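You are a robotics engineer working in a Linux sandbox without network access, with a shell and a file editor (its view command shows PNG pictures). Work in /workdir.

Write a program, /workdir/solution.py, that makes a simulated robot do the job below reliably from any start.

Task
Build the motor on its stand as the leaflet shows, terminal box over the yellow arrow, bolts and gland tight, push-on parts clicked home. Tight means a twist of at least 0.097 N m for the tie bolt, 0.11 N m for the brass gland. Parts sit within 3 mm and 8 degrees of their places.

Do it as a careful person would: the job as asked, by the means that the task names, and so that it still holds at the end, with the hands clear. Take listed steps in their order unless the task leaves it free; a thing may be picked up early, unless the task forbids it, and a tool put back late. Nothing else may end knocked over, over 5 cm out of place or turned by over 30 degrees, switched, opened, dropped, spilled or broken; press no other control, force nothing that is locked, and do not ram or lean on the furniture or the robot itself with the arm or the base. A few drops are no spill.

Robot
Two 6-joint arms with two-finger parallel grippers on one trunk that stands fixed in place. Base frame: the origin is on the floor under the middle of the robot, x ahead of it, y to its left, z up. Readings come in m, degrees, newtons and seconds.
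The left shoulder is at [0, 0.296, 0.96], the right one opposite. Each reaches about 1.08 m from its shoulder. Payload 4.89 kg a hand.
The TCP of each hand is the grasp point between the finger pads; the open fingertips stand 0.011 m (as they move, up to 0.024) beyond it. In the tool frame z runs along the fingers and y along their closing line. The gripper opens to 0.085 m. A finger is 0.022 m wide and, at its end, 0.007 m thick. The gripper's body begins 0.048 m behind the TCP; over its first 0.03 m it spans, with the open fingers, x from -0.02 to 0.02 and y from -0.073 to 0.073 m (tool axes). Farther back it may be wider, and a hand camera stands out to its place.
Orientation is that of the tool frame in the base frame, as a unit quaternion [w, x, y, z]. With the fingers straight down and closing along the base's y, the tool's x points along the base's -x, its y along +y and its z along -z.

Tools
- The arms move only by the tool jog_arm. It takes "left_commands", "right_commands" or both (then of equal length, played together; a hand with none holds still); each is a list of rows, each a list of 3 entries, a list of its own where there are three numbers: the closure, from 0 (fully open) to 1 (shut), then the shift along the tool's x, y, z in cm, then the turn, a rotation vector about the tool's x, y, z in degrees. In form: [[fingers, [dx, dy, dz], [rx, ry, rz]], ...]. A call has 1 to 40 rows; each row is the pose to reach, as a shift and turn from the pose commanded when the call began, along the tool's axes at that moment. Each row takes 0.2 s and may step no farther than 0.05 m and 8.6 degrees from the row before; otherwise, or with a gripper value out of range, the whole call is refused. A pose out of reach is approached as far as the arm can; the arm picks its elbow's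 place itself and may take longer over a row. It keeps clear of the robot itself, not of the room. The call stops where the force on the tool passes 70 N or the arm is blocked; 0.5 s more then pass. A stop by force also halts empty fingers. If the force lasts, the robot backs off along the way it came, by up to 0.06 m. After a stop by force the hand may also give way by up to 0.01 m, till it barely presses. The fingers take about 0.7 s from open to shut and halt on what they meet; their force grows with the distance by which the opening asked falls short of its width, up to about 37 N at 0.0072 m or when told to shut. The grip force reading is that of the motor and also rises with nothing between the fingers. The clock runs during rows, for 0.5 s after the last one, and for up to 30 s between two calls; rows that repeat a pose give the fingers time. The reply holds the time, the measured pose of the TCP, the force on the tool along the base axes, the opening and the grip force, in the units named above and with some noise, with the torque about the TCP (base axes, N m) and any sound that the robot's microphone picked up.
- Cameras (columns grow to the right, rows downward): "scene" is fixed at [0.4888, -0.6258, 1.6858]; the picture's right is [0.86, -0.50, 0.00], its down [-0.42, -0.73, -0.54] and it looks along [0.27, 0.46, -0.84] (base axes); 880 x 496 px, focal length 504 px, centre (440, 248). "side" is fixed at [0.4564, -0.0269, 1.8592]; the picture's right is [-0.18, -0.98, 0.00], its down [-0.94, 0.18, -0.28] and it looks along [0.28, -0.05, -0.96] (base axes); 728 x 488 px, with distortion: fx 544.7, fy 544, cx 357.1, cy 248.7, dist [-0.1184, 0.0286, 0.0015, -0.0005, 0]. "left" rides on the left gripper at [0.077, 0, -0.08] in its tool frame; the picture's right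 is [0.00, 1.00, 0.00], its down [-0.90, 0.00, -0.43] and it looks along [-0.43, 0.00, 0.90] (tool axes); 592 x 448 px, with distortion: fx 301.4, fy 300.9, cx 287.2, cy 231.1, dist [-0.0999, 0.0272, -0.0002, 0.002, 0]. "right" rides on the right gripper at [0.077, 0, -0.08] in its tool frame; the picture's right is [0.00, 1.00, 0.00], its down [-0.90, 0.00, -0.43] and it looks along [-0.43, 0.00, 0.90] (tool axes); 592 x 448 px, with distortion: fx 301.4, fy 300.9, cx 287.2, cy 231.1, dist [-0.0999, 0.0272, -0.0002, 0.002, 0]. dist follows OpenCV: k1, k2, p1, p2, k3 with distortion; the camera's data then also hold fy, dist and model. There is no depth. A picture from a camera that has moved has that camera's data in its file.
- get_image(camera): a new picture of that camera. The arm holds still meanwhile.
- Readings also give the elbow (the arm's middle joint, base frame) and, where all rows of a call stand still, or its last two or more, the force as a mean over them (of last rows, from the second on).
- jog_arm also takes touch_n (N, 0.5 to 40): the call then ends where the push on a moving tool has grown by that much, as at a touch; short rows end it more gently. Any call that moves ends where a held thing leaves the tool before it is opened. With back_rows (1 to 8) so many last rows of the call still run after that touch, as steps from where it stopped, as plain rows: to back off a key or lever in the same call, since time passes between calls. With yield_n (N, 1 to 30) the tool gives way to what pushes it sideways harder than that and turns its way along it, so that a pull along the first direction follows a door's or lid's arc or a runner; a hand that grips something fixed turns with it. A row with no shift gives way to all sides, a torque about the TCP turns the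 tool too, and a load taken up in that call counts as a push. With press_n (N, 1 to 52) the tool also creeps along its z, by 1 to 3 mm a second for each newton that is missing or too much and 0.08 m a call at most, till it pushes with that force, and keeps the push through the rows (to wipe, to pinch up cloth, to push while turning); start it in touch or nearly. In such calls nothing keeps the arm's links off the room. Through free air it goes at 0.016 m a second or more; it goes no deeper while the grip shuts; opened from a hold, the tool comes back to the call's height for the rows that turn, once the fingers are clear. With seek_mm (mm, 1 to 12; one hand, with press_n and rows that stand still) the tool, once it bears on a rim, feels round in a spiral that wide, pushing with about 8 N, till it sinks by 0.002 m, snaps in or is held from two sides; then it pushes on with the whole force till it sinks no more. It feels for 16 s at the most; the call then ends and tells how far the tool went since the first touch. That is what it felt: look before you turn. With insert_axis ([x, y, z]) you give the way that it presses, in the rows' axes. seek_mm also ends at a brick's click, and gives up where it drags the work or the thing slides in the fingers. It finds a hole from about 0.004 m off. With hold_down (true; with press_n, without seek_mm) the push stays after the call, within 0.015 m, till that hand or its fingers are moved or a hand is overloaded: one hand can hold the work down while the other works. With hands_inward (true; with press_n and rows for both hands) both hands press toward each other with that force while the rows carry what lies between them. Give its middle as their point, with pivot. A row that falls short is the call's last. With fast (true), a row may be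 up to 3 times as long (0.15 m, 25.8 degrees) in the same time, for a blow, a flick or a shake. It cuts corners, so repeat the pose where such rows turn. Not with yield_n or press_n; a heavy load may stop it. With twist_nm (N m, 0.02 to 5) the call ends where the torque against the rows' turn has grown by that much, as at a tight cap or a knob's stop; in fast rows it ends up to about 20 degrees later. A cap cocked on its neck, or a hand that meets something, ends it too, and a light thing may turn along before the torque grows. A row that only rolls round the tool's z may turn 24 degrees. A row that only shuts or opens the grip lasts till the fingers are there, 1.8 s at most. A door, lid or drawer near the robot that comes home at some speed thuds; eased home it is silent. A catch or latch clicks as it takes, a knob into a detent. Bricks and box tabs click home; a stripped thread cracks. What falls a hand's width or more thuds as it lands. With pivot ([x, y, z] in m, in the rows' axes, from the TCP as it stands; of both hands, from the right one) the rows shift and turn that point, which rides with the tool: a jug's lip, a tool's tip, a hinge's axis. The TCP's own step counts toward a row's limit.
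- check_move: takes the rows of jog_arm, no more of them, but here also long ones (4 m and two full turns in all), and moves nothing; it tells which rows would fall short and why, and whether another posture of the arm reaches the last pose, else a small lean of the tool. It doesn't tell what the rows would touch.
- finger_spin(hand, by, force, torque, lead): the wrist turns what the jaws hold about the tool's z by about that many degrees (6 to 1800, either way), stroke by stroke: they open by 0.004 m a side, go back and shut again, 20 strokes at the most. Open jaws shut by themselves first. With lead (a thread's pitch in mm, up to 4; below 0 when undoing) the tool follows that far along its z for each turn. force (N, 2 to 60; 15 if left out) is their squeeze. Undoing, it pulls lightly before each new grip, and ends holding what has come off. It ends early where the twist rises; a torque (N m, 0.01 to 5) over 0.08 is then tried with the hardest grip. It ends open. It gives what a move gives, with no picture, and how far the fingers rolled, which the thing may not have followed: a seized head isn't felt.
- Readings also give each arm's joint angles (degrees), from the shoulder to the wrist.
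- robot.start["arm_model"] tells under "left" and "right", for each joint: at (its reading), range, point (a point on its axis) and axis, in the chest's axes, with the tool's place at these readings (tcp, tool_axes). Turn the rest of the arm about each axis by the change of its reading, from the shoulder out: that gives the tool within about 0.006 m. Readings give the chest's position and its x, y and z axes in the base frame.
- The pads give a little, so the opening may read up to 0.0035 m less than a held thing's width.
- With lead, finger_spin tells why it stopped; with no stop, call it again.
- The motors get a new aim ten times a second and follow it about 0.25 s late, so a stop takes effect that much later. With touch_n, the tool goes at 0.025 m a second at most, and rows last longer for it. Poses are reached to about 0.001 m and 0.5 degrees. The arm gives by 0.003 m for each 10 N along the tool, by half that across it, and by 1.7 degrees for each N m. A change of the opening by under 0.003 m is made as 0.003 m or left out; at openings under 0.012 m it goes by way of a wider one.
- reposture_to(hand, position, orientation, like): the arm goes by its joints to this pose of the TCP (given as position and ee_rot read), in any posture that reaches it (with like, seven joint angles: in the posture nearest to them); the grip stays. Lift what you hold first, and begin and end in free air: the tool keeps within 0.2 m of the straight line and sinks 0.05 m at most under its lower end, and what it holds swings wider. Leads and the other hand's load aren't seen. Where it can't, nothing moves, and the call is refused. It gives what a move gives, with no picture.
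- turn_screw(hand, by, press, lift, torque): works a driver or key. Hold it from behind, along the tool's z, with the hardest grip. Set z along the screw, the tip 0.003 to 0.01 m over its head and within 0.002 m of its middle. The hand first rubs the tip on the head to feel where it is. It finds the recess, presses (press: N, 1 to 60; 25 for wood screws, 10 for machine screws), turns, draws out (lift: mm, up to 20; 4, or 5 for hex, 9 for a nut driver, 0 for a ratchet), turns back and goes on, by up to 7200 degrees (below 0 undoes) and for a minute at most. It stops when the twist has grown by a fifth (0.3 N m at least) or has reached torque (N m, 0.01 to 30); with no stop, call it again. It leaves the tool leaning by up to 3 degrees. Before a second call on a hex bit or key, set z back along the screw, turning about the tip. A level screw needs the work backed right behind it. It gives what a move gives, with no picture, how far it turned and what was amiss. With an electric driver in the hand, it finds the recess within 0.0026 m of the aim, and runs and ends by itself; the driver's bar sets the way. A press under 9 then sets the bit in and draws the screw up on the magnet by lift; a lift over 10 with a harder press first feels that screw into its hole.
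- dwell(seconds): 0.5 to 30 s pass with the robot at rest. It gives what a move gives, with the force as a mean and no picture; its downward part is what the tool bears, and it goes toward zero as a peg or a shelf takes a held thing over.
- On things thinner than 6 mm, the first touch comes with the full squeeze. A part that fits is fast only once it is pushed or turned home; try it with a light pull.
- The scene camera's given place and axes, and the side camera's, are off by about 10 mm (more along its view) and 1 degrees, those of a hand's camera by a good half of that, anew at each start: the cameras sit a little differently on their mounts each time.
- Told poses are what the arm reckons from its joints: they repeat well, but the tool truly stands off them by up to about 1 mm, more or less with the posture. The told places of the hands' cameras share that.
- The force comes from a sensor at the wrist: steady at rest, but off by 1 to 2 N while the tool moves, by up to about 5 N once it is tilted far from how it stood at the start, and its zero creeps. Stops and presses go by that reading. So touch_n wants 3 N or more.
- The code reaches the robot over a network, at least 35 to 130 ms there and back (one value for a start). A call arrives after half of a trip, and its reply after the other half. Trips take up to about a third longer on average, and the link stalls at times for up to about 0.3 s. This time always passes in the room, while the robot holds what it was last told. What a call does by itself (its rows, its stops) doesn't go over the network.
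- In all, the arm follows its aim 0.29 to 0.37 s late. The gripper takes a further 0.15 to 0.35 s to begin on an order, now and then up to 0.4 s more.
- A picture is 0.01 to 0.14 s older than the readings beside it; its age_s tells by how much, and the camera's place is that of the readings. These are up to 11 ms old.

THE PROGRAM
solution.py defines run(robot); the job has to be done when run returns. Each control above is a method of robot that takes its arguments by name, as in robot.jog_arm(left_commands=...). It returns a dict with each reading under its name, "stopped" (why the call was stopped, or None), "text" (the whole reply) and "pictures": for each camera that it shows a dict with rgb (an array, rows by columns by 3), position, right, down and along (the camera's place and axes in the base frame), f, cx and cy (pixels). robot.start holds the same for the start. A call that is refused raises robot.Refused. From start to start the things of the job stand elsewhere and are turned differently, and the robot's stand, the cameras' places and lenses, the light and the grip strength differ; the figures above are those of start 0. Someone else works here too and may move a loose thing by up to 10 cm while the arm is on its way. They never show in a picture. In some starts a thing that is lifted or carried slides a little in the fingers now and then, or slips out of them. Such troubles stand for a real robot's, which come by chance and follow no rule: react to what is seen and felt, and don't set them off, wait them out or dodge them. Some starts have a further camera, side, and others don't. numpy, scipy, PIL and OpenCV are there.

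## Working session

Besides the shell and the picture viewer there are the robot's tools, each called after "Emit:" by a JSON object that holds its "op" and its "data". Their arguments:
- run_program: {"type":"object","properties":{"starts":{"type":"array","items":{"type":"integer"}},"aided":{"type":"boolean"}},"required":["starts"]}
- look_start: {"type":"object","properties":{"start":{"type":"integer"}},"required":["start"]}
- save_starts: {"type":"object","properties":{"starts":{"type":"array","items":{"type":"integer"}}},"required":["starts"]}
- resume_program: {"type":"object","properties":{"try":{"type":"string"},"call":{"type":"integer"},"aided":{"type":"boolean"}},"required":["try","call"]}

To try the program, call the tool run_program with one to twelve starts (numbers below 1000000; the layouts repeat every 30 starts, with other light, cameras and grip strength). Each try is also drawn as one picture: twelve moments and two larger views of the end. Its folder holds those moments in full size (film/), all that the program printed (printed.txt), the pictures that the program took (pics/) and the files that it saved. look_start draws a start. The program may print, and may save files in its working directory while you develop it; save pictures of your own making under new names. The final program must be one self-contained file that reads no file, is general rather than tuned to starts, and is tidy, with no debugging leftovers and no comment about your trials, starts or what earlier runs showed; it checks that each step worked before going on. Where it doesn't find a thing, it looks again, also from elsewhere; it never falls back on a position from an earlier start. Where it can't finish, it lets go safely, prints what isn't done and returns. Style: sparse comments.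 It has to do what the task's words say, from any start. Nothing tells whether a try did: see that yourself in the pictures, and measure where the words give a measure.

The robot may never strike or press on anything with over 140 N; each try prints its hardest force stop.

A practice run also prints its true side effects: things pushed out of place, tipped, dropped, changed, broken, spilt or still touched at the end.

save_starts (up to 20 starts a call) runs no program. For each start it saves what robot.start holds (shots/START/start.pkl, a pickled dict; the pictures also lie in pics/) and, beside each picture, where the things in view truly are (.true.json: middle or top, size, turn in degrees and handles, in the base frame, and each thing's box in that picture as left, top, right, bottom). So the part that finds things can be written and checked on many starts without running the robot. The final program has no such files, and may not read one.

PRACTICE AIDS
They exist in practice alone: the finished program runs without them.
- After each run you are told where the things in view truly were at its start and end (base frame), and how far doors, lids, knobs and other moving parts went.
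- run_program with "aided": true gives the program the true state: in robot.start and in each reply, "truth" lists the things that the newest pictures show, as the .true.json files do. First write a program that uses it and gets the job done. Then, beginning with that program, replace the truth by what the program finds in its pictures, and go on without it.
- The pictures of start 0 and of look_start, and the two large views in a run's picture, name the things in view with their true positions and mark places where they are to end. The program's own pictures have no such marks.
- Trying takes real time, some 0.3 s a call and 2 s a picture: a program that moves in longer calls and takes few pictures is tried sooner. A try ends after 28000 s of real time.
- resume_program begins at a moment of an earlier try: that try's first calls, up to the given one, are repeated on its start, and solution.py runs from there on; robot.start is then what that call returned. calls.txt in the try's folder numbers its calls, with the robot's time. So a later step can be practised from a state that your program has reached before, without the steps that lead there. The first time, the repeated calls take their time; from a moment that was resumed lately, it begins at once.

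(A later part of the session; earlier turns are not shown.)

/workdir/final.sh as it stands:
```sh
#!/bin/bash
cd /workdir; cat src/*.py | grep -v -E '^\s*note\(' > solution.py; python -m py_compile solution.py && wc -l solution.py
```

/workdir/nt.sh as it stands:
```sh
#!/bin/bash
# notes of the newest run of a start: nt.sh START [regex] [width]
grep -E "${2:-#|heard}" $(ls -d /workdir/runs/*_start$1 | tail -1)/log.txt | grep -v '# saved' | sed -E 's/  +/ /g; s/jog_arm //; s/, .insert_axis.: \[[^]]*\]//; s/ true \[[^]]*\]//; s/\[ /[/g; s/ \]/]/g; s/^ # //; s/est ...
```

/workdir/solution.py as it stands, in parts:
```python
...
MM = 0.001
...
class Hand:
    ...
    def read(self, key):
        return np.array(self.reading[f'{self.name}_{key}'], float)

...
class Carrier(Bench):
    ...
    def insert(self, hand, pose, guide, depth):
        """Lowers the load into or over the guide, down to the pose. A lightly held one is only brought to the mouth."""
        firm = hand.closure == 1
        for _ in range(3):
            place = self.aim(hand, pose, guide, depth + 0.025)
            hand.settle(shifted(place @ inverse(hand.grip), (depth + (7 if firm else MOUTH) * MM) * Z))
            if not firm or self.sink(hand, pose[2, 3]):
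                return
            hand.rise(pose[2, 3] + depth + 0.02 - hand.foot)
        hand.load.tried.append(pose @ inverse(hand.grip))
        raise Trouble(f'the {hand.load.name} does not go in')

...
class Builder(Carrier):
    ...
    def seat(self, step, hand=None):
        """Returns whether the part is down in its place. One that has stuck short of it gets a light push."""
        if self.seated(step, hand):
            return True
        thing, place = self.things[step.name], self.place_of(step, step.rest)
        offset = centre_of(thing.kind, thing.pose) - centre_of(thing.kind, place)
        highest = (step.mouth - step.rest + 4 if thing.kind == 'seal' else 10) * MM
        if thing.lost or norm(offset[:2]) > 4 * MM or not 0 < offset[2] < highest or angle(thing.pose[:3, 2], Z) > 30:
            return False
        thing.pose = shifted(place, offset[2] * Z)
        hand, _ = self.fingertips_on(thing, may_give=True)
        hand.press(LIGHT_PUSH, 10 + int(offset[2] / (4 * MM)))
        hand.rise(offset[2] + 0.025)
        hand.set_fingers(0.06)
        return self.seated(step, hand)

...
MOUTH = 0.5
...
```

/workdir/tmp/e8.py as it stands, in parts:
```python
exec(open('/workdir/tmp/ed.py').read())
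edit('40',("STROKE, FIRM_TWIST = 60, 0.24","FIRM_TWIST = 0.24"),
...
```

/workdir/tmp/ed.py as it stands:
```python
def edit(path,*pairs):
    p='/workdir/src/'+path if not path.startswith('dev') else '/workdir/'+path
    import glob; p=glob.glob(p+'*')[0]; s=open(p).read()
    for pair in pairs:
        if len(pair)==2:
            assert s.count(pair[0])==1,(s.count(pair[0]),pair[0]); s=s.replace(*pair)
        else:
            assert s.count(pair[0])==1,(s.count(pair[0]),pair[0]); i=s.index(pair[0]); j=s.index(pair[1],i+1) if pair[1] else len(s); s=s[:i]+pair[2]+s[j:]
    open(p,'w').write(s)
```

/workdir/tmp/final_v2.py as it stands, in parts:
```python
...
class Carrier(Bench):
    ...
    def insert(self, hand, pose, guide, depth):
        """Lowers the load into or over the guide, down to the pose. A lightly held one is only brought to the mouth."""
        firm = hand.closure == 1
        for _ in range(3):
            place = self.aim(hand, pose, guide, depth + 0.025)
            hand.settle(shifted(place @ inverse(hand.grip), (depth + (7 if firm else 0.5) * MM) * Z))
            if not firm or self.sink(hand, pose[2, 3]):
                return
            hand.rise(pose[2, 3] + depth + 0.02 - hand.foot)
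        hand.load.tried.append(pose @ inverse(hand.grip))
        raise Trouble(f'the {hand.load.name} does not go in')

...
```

```bash
cd /workdir; ./nt.sh 114 '#|heard' 220 | tail -60; cat runs/047_start114/printed.txt | tail -20
```

```text
search second bearing 0 pics 312,313,314 NONE
search second bearing 0 pics 312,313,314 NONE
search second bearing 0 pics 324,325,326 NONE
search second bearing 0 pics 324,325,326 NONE
TROUBLE the second bearing is not to be found 
confirm seal 1.13 pics 327,328,329 e [-0.5 0.2 -0.1] tilt 0.0/0 yaw -0.6/-90.0 [22. 30.]
tidied seal e [-0.5 0.2 0.] tilt 0.0/0 yaw -0.6/-90.0 [22. 30.]
search second bearing 0 pics 327,328,329 NONE
search second bearing 0 pics 327,328,329 NONE
search second bearing 0 pics 339,340,341 NONE
search second bearing 0 pics 339,340,341 NONE
search second bearing 0 pics 351,352,353 NONE
search second bearing 0 pics 351,352,353 NONE
TROUBLE the second bearing is not to be found 
confirm seal 1.15 pics 354,355,356 e [-0.6 -0.1 -0.2] tilt 0.0/0 yaw -0.7/-90.0 [22. 30.]
tidied seal e [-0.6 -0. 0.] tilt 0.0/0 yaw -0.7/-90.0 [22. 30.]
search second bearing 0 pics 354,355,356 NONE
search second bearing 0 pics 354,355,356 NONE
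search second bearing 0 pics 366,367,368 NONE
search second bearing 0 pics 366,367,368 NONE
search second bearing 0 pics 378,379,380 NONE
search second bearing 0 pics 378,379,380 NONE
TROUBLE the second bearing is not to be found 
confirm seal 1.15 pics 381,382,383 e [-0.4 -0.2 -0.6] tilt 0.0/0 yaw -0.7/-90.0 [22. 30.]
tidied seal e [-0.4 -0.1 0.] tilt 0.0/0 yaw -0.7/-90.0 [22. 30.]
search second bearing 0 pics 381,382,383 NONE
search second bearing 0 pics 381,382,383 NONE
search second bearing 0 pics 393,394,395 NONE
search second bearing 0 pics 393,394,395 NONE
search second bearing 0 pics 405,406,407 NONE
search second bearing 0 pics 405,406,407 NONE
TROUBLE the second bearing is not to be found 
confirm seal 1.16 pics 408,409,410 e [-0.3 -0.2 -1.] tilt 0.0/0 yaw -0.8/-90.0 [22. 30.]
tidied seal e [-0.4 -0.1 0.] tilt 0.0/0 yaw -0.8/-90.0 [22. 30.]
search second bearing 0.66 pics 408,409,410 e [-99.5 -440.8 -40.2] tilt 140.4/0 yaw 16.7/-75.0 [48. 58.]
search second bearing 0 pics 408,409,410 NONE
search second bearing 0 pics 420,421,422 NONE
search second bearing 0 pics 420,421,422 NONE
search second bearing 0 pics 432,433,434 NONE
search second bearing 0 pics 432,433,434 NONE
TROUBLE the second bearing is not to be found 
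confirm seal 1.15 pics 435,436,437 e [-0.4 -0.2 -0.5] tilt 0.0/0 yaw -0.8/-90.0 [22. 30.]
tidied seal e [-0.4 -0.1 0.] tilt 0.0/0 yaw -0.8/-90.0 [22. 30.]
search second bearing 0 pics 435,436,437 NONE
search second bearing 0 pics 435,436,437 NONE
search second bearing 0 pics 447,448,449 NONE
search second bearing 0 pics 447,448,449 NONE
search second bearing 0 pics 459,460,461 NONE
search second bearing 0 pics 459,460,461 NONE
TROUBLE the second bearing is not to be found 
confirm seal 1.15 pics 462,463,464 e [-0.6 -0.1 -0.3] tilt 0.0/0 yaw -0.9/-90.0 [22. 30.]
tidied seal e [-0.6 -0. 0.] tilt 0.0/0 yaw -0.9/-90.0 [22. 30.]
search second bearing 0 pics 462,463,464 NONE
search second bearing 0 pics 462,463,464 NONE
search second bearing 0 pics 474,475,476 NONE
search second bearing 0 pics 474,475,476 NONE
search second bearing 0 pics 486,487,488 NONE
search second bearing 0 pics 486,487,488 NONE
TROUBLE the second bearing is not to be found 
cpu 351 real 1870 rss 382
Trouble: the second bearing is not to be found.
Trouble: the second bearing is not to be found.
Trouble: the second bearing is not to be found.
Trouble: the second bearing is not to be found.
Trouble: the second bearing is not to be found.
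Trouble: the second bearing is not to be found.
Traceback (most recent call last):
  File "solution.py", line 2142, in run
    real_run(spy)
    ~~~~~~~~^^^^^
  File "solution.py", line 2153, in real_run
    b.persist(b.install, step)
    ~~~~~~~~~^^^^^^^^^^^^^^^^^
  File "solution.py", line 2017, in persist
    raise Trouble(reason)
<run_path>.Trouble: the second bearing is not to be found
```

```bash
cd /workdir; cat src/70_cell.py
```

```text
# ---------------------------------------------------------------- what is where on the bench

# Each hand's viewpoints (x, y, yaw, pitch): a first round, and a second one for what the first has missed.
ROUNDS = (((0.8, 0.54, -70, 0), (0.78, 0.4, 0, 0), (0.76, 0.12, -10, 0),
           (0.8, 0.02, 70, 0), (0.9, 0.12, 135, 12), (0.93, 0.4, 160, 15)),
          ((0.88, 0.58, 60, 8), (0.9, 0.28, 0, 10), (0.86, 0, -30, 10),
           (0.62, 0, -20, 0), (0.62, 0.26, 20, 0), (0.64, 0.55, 0, 0)))
SIDES = [turn(Y, -pitch) @ turn(Z, yaw) @ DOWN for yaw, pitch in ((-120, 10), (0, 0), (120, 10))]
FREE_STANDING = ('flange', 'cowl', 'stator', 'shield', 'fan', 'block', 'lid', 'gland', 'capacitor', 'rotor')
BOLTS = ('first bolt', 'second bolt', 'third bolt', 'fourth bolt')


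class Bench:
    def __init__(self, robot):
        self.hands = [Hand(robot, name) for name in ('left', 'right')]
        self.things = {}
        self.ground = np.full(2 * np.array(GRID.shape[:2]), BENCH + 0.19, np.float32)
        self.support = np.full(GRID.shape[:2], BENCH)
        self.outline = None

    def known(self, *without):
        left_out = (*without, *(hand.load for hand in self.hands))
        return [thing for thing in self.things.values() if thing not in left_out and not thing.lost]

    def scenery(self, *without):
        return [(thing.shape, thing.pose) for thing in self.known(*without)]

    def relief(self, *without):
        return Relief(self.ground, self.scenery(*without))

    def nearest_hand(self, point):
        return min(self.hands, key=lambda hand: norm(hand.shoulder - point))

    def park(self, hand):
        aside = frame((0.45, 0.62 * hand.side, 1.03), DOWN)
        if apart(hand.pose, aside)[0] > 0.02:
            hand.travel(aside, self.relief())

    def travel(self, hand, goal, opening=None, land=True):
        """Moves one hand, with the other one out of the way."""
        self.park(self.hands[hand is self.hands[0]])
        hand.travel(goal, self.relief(), opening, land)

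    def look_at(self, hand, point, rotation, distance, slant, opening=None):
        """A picture of the point from that distance, along a line slanted that many degrees from the tool's z."""
        eye = point - distance * rotation @ turn(Y, -slant) @ Z
        self.travel(hand, hand.within_reach(frame(eye - rotation @ hand.mount[:3, 3], rotation)), opening, land=False)
        return hand.look()

    def overview(self, viewpoints):
        views = []
        for hand in self.hands:
            for x, y, yaw, pitch in viewpoints:
                goal = frame((x, y * hand.side, 1.03), turn(Y, -pitch) @ turn(Z, yaw * hand.side) @ DOWN)
                self.travel(hand, goal, WIDE, land=False)
                views.append(hand.look())
        return views

    def survey(self):
        views = self.overview(ROUNDS[0])
        for hand in self.hands:
            own = [view for view in views if view.hand is hand]
            calibrate(hand, own)
            hand.colours = colour_table(own)
        outline, backdrop = bench_map(views)
        self.outline = outline & ~backdrop
        for name in ('tray', 'stand'):
            self.things[name] = thing = Thing(name, np.eye(4), lost=True)
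            if not self.search(thing, views, self.outline):
                views += self.overview(ROUNDS[1])
                if not self.search(thing, views, self.outline):
                    raise Trouble(f'the {name} is not to be found')
            inside = carry(inverse(thing.pose), np.dstack([GRID, self.support + 5 * MM]))
            self.support[thing.shape.solids[0].distance(inside) < 0] = BENCH + 10 * MM
        tray = self.things['tray'].pose
        for name, at in PEGS.items():
            self.things[name] = Thing(name, tray @ frame(np.r_[at, 22] * MM))
        for name, hole in zip(BOLTS, self.rack()):
            self.things[name] = Thing(name, hole)
        for name in FREE_STANDING:
            self.things[name] = Thing(name, self.things['stand'].pose, lost=True)
        if not self.search_lost(views, self.outline):
            self.search_lost(views + self.overview(ROUNDS[1]), self.outline)
        slope = cv2.distanceTransform(backdrop.astype(np.uint8), cv2.DIST_L2, 3) * CELL * 2
        self.ground = (BENCH + backdrop * np.minimum(0.05 + slope, 0.29)).astype(np.float32).repeat(2, 0).repeat(2, 1)

    def search(self, thing, views, allowed, perched=False, least=SURE):
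        """Looks for a thing on the bench and its plates or, if perched, on top of the known things."""
        others, support = self.scenery(thing), self.support
        if perched:
            support = cv2.dilate(Relief(0 * self.ground + BENCH, others).bare[::2, ::2].astype(float), disc(1))
            allowed = allowed & (cv2.dilate(support - self.support, disc(3)) > 5 * MM)
        for view in views:
            draw_ground(view, *([[]] if perched else [others, self.outline]))
        rating, pose = find(thing.kind, views, others, allowed, support)
        for hole in self.rack() if thing.kind == 'bolt' else ():
            near = best_views(views, hole[:3, 3] + 0.09 * Z, 4)
            if near and all(apart(hole, other.pose)[0] > 0.01 for other in self.known() if other.kind == 'bolt'):
                rating, pose = max((rating, pose), upright_bolt(hole, near, others), key=first)
        note('search', thing, pose, rating, views=views)
        if rating > least + 0.1 * perched:
            thing.pose, thing.lost, thing.seen_by = tidied(thing.kind, pose, support), False, None
        return not thing.lost

    def search_lost(self, *how):
        return all([self.search(thing, *how) for thing in self.things.values() if thing.lost])

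    def rack(self):
        return [self.things['tray'].pose @ frame(np.r_[at, 10] * MM) for at in RACK]

    def confirm(self, thing, views):
        """Fits a loose thing near where it was. Returns whether it is still there."""
        others = self.scenery(thing)
        for view in views:
            draw_ground(view, others, self.outline)
        if thing.kind == 'bolt' and thing.pose[2, 2] > 0.95:
            rating, pose = upright_bolt(thing.pose, views, others)
        else:
            rating, pose = explain(thing.kind, [thing.pose], views, others, self.support, 5)
        note('confirm', thing, pose, rating, views=views)
        thing.lost = rating < thing.least_rating
        if not thing.lost:
            pose = tidied(thing.kind, pose, self.support)
            drop = (centre_of(thing.kind, pose) - centre_of(thing.kind, thing.pose))[2]
            if abs(drop) < 3.5 * MM < abs(clearance(thing.shape, pose, self.support)):
                pose = shifted(pose, -drop * Z)  # heights are known better than they are seen
            thing.pose = fit(thing.shape, pose, views, (2, 2, 0, 0, 0, 2), others)[0]
            note('tidied', thing, thing.pose)
        return not thing.lost

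    def inspect(self, thing, hand, tool, opening):
        """Looks at a loose thing from near by, before that hand takes it."""
        point = np.r_[thing.middle[:2], max(tool[2, 3], thing.middle[2] + 0.02)]
        views = [self.look_at(hand, point, tool[:3, :3], *shot, opening) for shot in ((0.19, 3), (0.17, 31))]
        while self.confirm(thing, views):
            top_unsure = thing.kind == 'block' and thing.pose[2, 2] >= -0.7 and screw_contrast(thing.pose, views) <= 0
            if not top_unsure or len(views) > 4:
                thing.seen_by = hand.name
                return
            views.append(self.look_at(hand, point, turn(Z, heading(thing.pose[:3, 2]) + 180) @ DOWN, 0.185, 36))

    def recover(self, thing):
        """Finds a thing that has fallen or was moved: round its last place, and then all over the bench."""
        place = np.r_[thing.middle[:2], BENCH]
        views = [self.look_at(self.nearest_hand(place), place, side, 0.335, 15, WIDE) for side in SIDES]
        for other in self.known():
            if other.loose and norm(other.middle[:2] - place[:2]) < 0.1:
                self.confirm(other, views)
        allowed, rounds = self.outline & (norm(GRID - place[:2]) < 0.2), list(ROUNDS)
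        while not any(self.search_lost(views, allowed, perched, SURE + 0.07 * len(rounds))
                      for perched in (False, True)) and rounds:
            views, allowed = views + self.overview(rounds.pop(0)), self.outline
        if thing.lost:
            raise Trouble(f'the {thing.name} is not to be found')
```

```bash
cd /workdir; ./nt.sh 114 '#|heard' 230 | sed -n 20,110p; sed -n 1,12p runs/047_start114/printed.txt
```

```text
grip flange 1.03 turned 0.15 [0.1 -0. -0.1] pics 17 e [-0.1 -0.2 -2.] tilt 0.1/0 yaw 89.7/180.0 [69. 90.]
guide stand [0.4 -0.7 0.] pics 16,17 no truth
felt -0.57
axis 1.21 1.06 1.07 0.84
seated flange 1.21 [0.2 -0.7 -1.9] pics 18,19 e [-0.3 -0.8 -1.9] tilt 0.1/0 yaw 90.5/-180.0 [35. 55.]
plan bearing left 9.57 lean 0 width 32 8.0 8.0 direct [869.6 99.6 777.1]
confirm bearing 1.2 pics 20,21 e [-0.4 -0.8 -2.3] tilt 0.7/0 yaw -0.2/-90.0 [22. 32.]
tidied bearing e [-0.9 -0.4 -0.] tilt 0.0/0 yaw -0.2/-90.0 [22. 32.]
plan bearing left 9.57 lean 0 width 32 8.0 8.0 direct [869.6 99.6 777.1]
held 1.18 1.13 1.05 0.94 0.59 0.63 0.69 0.85 0.85 0.30 0.15 0.21
grip bearing 1.18 turned 0.33 [-0.1 -0.1 -0.8] pics 22 e [-0.9 -0.6 -0.8] tilt 0.4/1 yaw -30.2/-90.0 [47. 57.]
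TROUBLE the bearing slipped out of the fingers 
73 169s l 6 p [923.6 100.6 876.8] F [-0.1 0.4 -0.7] o 0.0 g 31 heard: thud
axis 0.30 0.17 0.20 0.19
seated bearing 0.3 [-0.4 -0.1 -2.1] pics 24,25 e [134.2 219.4 23.5] tilt 0.5/0 yaw -14.5/-90.0 [22. 32.]
axis 0.27 0.13 0.13 0.06
seated bearing 0.27 [-0.2 -0.1 -3.4] pics 26,27,28 e [134.4 219.4 22.2] tilt 0.3/0 yaw -14.5/-90.0 [22. 32.]
search bearing 0 pics 29,30,31 NONE
search bearing 0.75 pics 29,30,31 e [276.9 65.5 40.6] tilt 112.2/0 yaw -153.3/-90.0 [22. 32.]
search bearing 0 pics 41,42,43 NONE
search bearing 1.03 pics 41,42,43 e [-0.4 -0.3 0.2] tilt 1.0/0 yaw -0.0/-90.0 [22. 32.]
plan bearing left inf lean 0 width 32 8.0 8.0 direct [869.6 99.6 772.6]
plan second bearing left inf lean 0 width 32 8.0 8.0 direct [692. 76. 725.]
TROUBLE there is no way to move the second bearing 
plan bearing left 9.62 lean 0 width 32 8.0 8.0 direct [869.6 99.6 777.1]
confirm bearing 1.18 pics 44,45 e [-0.5 -0.9 -2.3] tilt 0.0/0 yaw -0.0/-90.0 [22. 32.]
tidied bearing e [-1.3 -0.4 0.2] tilt 0.0/0 yaw -0.0/-90.0 [22. 32.]
plan bearing left 9.62 lean 0 width 32 8.0 8.0 direct [869.6 99.6 777.1]
held 1.16 1.11 1.03 0.97 0.55 0.64 0.64 0.86 0.87 0.34 0.25 0.17
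grip bearing 1.16 turned 0.86 [-0. -0. -0.7] pics 46 e [-1.4 -0.2 -0.8] tilt 0.9/0 yaw -30.0/-90.0 [48. 58.]
held 1.16 1.09 1.01 0.93 0.51 0.55 0.32 0.83 0.82 0.12 0.13 0.07
grip bearing 1.16 turned 0.27 [0.5 -0.1 -0.5] pics 48 e [-0.4 -0.1 -1.6] tilt 0.5/1 yaw -14.3/-74.0 [80. 91.]
guide flange [0.7 -0.1 0.] pics 47,48 e [0.2 -0.5 0.] tilt 0.0/0 yaw 90.1/180.0 [35. 55.]
felt -1.23
axis 1.25 1.11 1.11 0.75
seated bearing 1.25 [0.1 -0. -0.6] pics 49,50 e [-0.4 -0.4 -1.] tilt 0.5/0 yaw -14.5/-75.0 [48. 58.]
plan stator left 1.08 lean 0 width 34 8.0 8.0 direct [869.6 99.6 768.]
confirm stator 1.08 pics 51,52 e [0. -1.1 -0.] tilt 0.0/0 yaw 93.0/93.0 [0. 80.]
tidied stator e [0. -1.1 -0.] tilt 0.0/0 yaw 92.9/93.0 [0. 80.]
plan stator left 1.1 lean 0 width 34 8.0 8.0 direct [869.6 99.6 768.]
TROUBLE the fingers did not close on the stator 
plan stator left 7.02 lean 0 width 24 8.0 8.0 direct [869.6 99.6 768.]
confirm stator 0 pics 53,54 NONE
search second bearing 0 pics 55,56,57 NONE
search stator 1.08 pics 55,56,57 e [0.2 -1. -0.] tilt 0.0/0 yaw 94.8/95.0 [0. 80.]
search second bearing 0 pics 55,56,57 NONE
search second bearing 0 pics 67,68,69 NONE
search second bearing 0.82 pics 67,68,69 e [-0.2 -0.6 0.3] tilt 174.6/0 yaw 179.9/-75.0 [48. 58.]
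search second bearing 0.7 pics 79,80,81 e [-135.2 -279.8 -34.2] tilt 2.3/0 yaw -0.0/-75.0 [48. 58.]
plan stator left 0.64 lean 0 width 34 8.0 8.0 direct [869.6 99.6 768.]
confirm stator 1.06 pics 82,83 e [0.1 -1.3 0.] tilt 0.0/0 yaw 94.7/95.0 [0. 80.]
tidied stator e [0.1 -1.3 0.] tilt 0.0/0 yaw 94.7/95.0 [0. 80.]
plan stator left 0.64 lean 0 width 34 8.0 8.0 direct [869.6 99.6 768.]
held 0.91 0.84 0.77 0.64 0.03 0.01 0.08 0.23 0.54 0.01 -0.18 -0.28
grip stator 0.91 turned 0.56 [0.2 0.1 -0.5] pics 84 e [-0.6 -0.9 -0.8] tilt 0.6/0 yaw 94.4/95.0 [24. 105.]
held 0.87 0.81 0.73 0.63 -0.08 0.05 0.11 0.22 0.51 0.08 -0.04 -0.10
grip stator 0.87 turned 0.31 [0.2 0.1 -0.2] pics 86 e [-0.5 -0.3 -0.2] tilt 0.2/0 yaw -89.6/-89.0 [76. 158.]
guide flange [0.2 -0.1 0.] pics 85,86 e [-0.2 -0.5 0.] tilt 0.0/0 yaw 90.3/180.0 [35. 55.]
felt 4.61
pressed 4.61
held 0.89 0.84 0.73 0.65 -0.05 0.10 0.10 0.28 0.54 0.09 -0.07 -0.13
grip stator 0.89 turned 0.11 [-0.2 -0.1 0.1] pics 87 e [-0.7 0.4 -0.4] tilt 0.2/0 yaw -90.1/-90.0 [47. 129.]
sought -0.89
axis 1.07 0.94 0.95 0.77
seated stator 1.07 [0.2 -0.6 -1.7] pics 88,89 e [-0.7 -1.3 -1.6] tilt 1.5/0 yaw -90.7/-90.0 [43. 123.]
plan rotor right 35.24 lean 45 width 44 8.0 8.0 relay [904.2 -69.7 735.]
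confirm rotor 0 pics 90,91 NONE
confirm seal 1.16 pics 92,93,94 e [-0.5 -0. -0.3] tilt 0.0/0 yaw -0.2/-90.0 [22. 30.]
tidied seal e [-0.4 -0. 0.] tilt 0.0/0 yaw -0.2/-90.0 [22. 30.]
confirm collar 1.09 pics 92,93,94 no truth
tidied collar no truth
confirm second bolt 1.0 pics 92,93,94 e [-0.4 0.1 0.2] tilt 0.5/0 yaw -28.1/-90.0 [10. 109.]
tidied second bolt e [-0.8 -0.2 0.5] tilt 0.0/0 yaw -28.2/-90.0 [10. 109.]
confirm third bolt 0.99 pics 92,93,94 e [-0.5 0. 0.3] tilt 0.5/0 yaw -29.3/-90.0 [10. 109.]
tidied third bolt e [-0.8 -0.1 0.5] tilt 0.0/0 yaw -29.4/-90.0 [10. 109.]
search rotor 0.94 pics 92,93,94 e [0.5 0.5 -0.3] tilt 91.4/90 yaw -168.5/-168.0 [3. 61.]
plan rotor right 35.24 lean 45 width 44 8.0 8.0 relay [904.2 -69.7 735.]
confirm rotor 0.9 pics 95,96 e [0.9 -1. -3.4] tilt 93.4/90 yaw -168.8/-168.0 [3. 61.]
tidied rotor e [0.2 0.7 -0.4] tilt 90.0/90 yaw -169.2/-168.0 [3. 61.]
plan rotor right 35.24 lean 45 width 44 8.0 8.0 relay [904.2 -69.7 735.]
held 0.92 0.85 0.75 0.66 0.39 0.36 0.40 0.53 0.49 0.42 0.40 0.40
grip rotor 0.92 turned 1.09 [0.8 0.1 0.] pics 97 e [-0.6 0.2 -1.] tilt 90.5/90 yaw -78.7/-169.0 [32. 90.]
held 0.99 0.93 0.84 0.76 0.30 0.35 0.43 0.46 0.44 0.43 0.30 0.30
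grip rotor 0.99 turned 0.25 [-0.1 -0.2 -0.2] pics 99 e [1.2 1.2 -0.2] tilt 0.1/1 yaw 14.9/41.0 [79. 255.]
guide tray [-0.6 0.4 0.] pics 98,99 no truth
felt 1.04
plan rotor right 7.14 lean 30 width 12 8.0 8.0 direct [869.7 99.3 737.6]
confirm rotor 0.93 pics 100,101 e [-0.6 -0.2 0.9] tilt 0.5/0 yaw 14.3/41.0 [11. 186.]
tidied rotor e [0.2 -0.1 -0.5] tilt 0.0/0 yaw 14.3/41.0 [11. 186.]
plan rotor right 7.13 lean 30 width 12 8.0 8.0 direct [869.7 99.3 737.6]
held 1.15 1.08 0.99 0.88 0.14 0.21 0.24 -0.01 0.36 -0.37 -0.52 -0.65
Trouble: the bearing slipped out of the fingers.
Trouble: there is no way to move the second bearing.
Trouble: the fingers did not close on the stator.
Trouble: the second bearing is not to be found.
Trouble: the second bearing is not to be found.
Trouble: the second bearing is not to be found.
Trouble: the second bearing is not to be found.
Trouble: the second bearing is not to be found.
Trouble: the second bearing is not to be found.
Trouble: the second bearing is not to be found.
Trouble: the second bearing is not to be found.
Trouble: the second bearing is not to be found.
```

```bash
cd /workdir; cat > tmp/e_last.py <<'EOF'
exec(open('/workdir/tmp/ed.py').read())
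edit('75', ('(7 if firm else MOUTH)', '(7 if firm else 0.5)'))
edit('80', ("""        highest = (step.mouth - step.rest + 4 if thing.kind == 'seal' else 10) * MM
""", """        # The rubber seal may cling anywhere on the shaft, up to its tip.
        highest = (step.mouth - step.rest + 4 if thing.kind == 'seal' else 10) * MM
"""))
EOF
python tmp/e_last.py; ./final.sh; python tmp/lint.py; diff solution.py tmp/final_v2.py; awk 'length>120' solution.py | wc -l; grep -n -E "note\(|MOUTH|truth|open\(" solution.py; python -c "import ast;ast.parse(open('solution.py').read())"; wc solution.py; cp solution.py tmp/final_v3.py; rm -rf tmp/src_v3; cp -r src tmp/src_v3; md5sum solution.py
```

```text
2021 solution.py
unused eye in contours
1827,1828c1827,1828
< ASTRIDE = {'flange': 33, 'stator': 76, 'bearing': 14, 'washer': 14, 'shield': 14, 'seal': 15, 'fan': 14, 'collar': 13}
< TRIES = 12
---
> ASTRIDE = {'flange': 33, 'stator': 76, 'bearing': 14, 'washer': 14, 'shield': 14, 'seal': 13, 'fan': 14, 'collar': 13}
> TRIES = 8
1880c1880
<         """Returns whether the part is down in its place. One that has stuck short of it gets a light push."""
---
>         """Returns whether the part is down in its place. One that has stuck just short of it gets a light push."""
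1885,1887c1885
<         # The rubber seal may cling anywhere on the shaft, up to its tip.
<         highest = (step.mouth - step.rest + 4 if thing.kind == 'seal' else 10) * MM
<         if thing.lost or norm(offset[:2]) > 4 * MM or not 0 < offset[2] < highest or angle(thing.pose[:3, 2], Z) > 30:
---
>         if thing.lost or norm(offset[:2]) > 4 * MM or not 0 < offset[2] < 10 * MM or angle(thing.pose[:3, 2], Z) > 25:
1890,1892c1888,1890
<         hand, _ = self.fingertips_on(thing, may_give=True)
<         hand.press(LIGHT_PUSH, 10 + int(offset[2] / (4 * MM)))
<         hand.rise(offset[2] + 0.025)
---
>         hand, _ = self.fingertips_on(thing)
>         hand.press(LIGHT_PUSH, 10)
>         hand.rise(0.03)
1920c1918
<     def fingertips_on(self, thing, may_give=False):
---
>     def fingertips_on(self, thing):
1929c1927
<         if not self.touch(hand, tool, opening) and not may_give:
---
>         if not self.touch(hand, tool, opening):
0
  2021  13335 105120 solution.py
070053fa72b106c2582b71f26b45cdf4  solution.py
```

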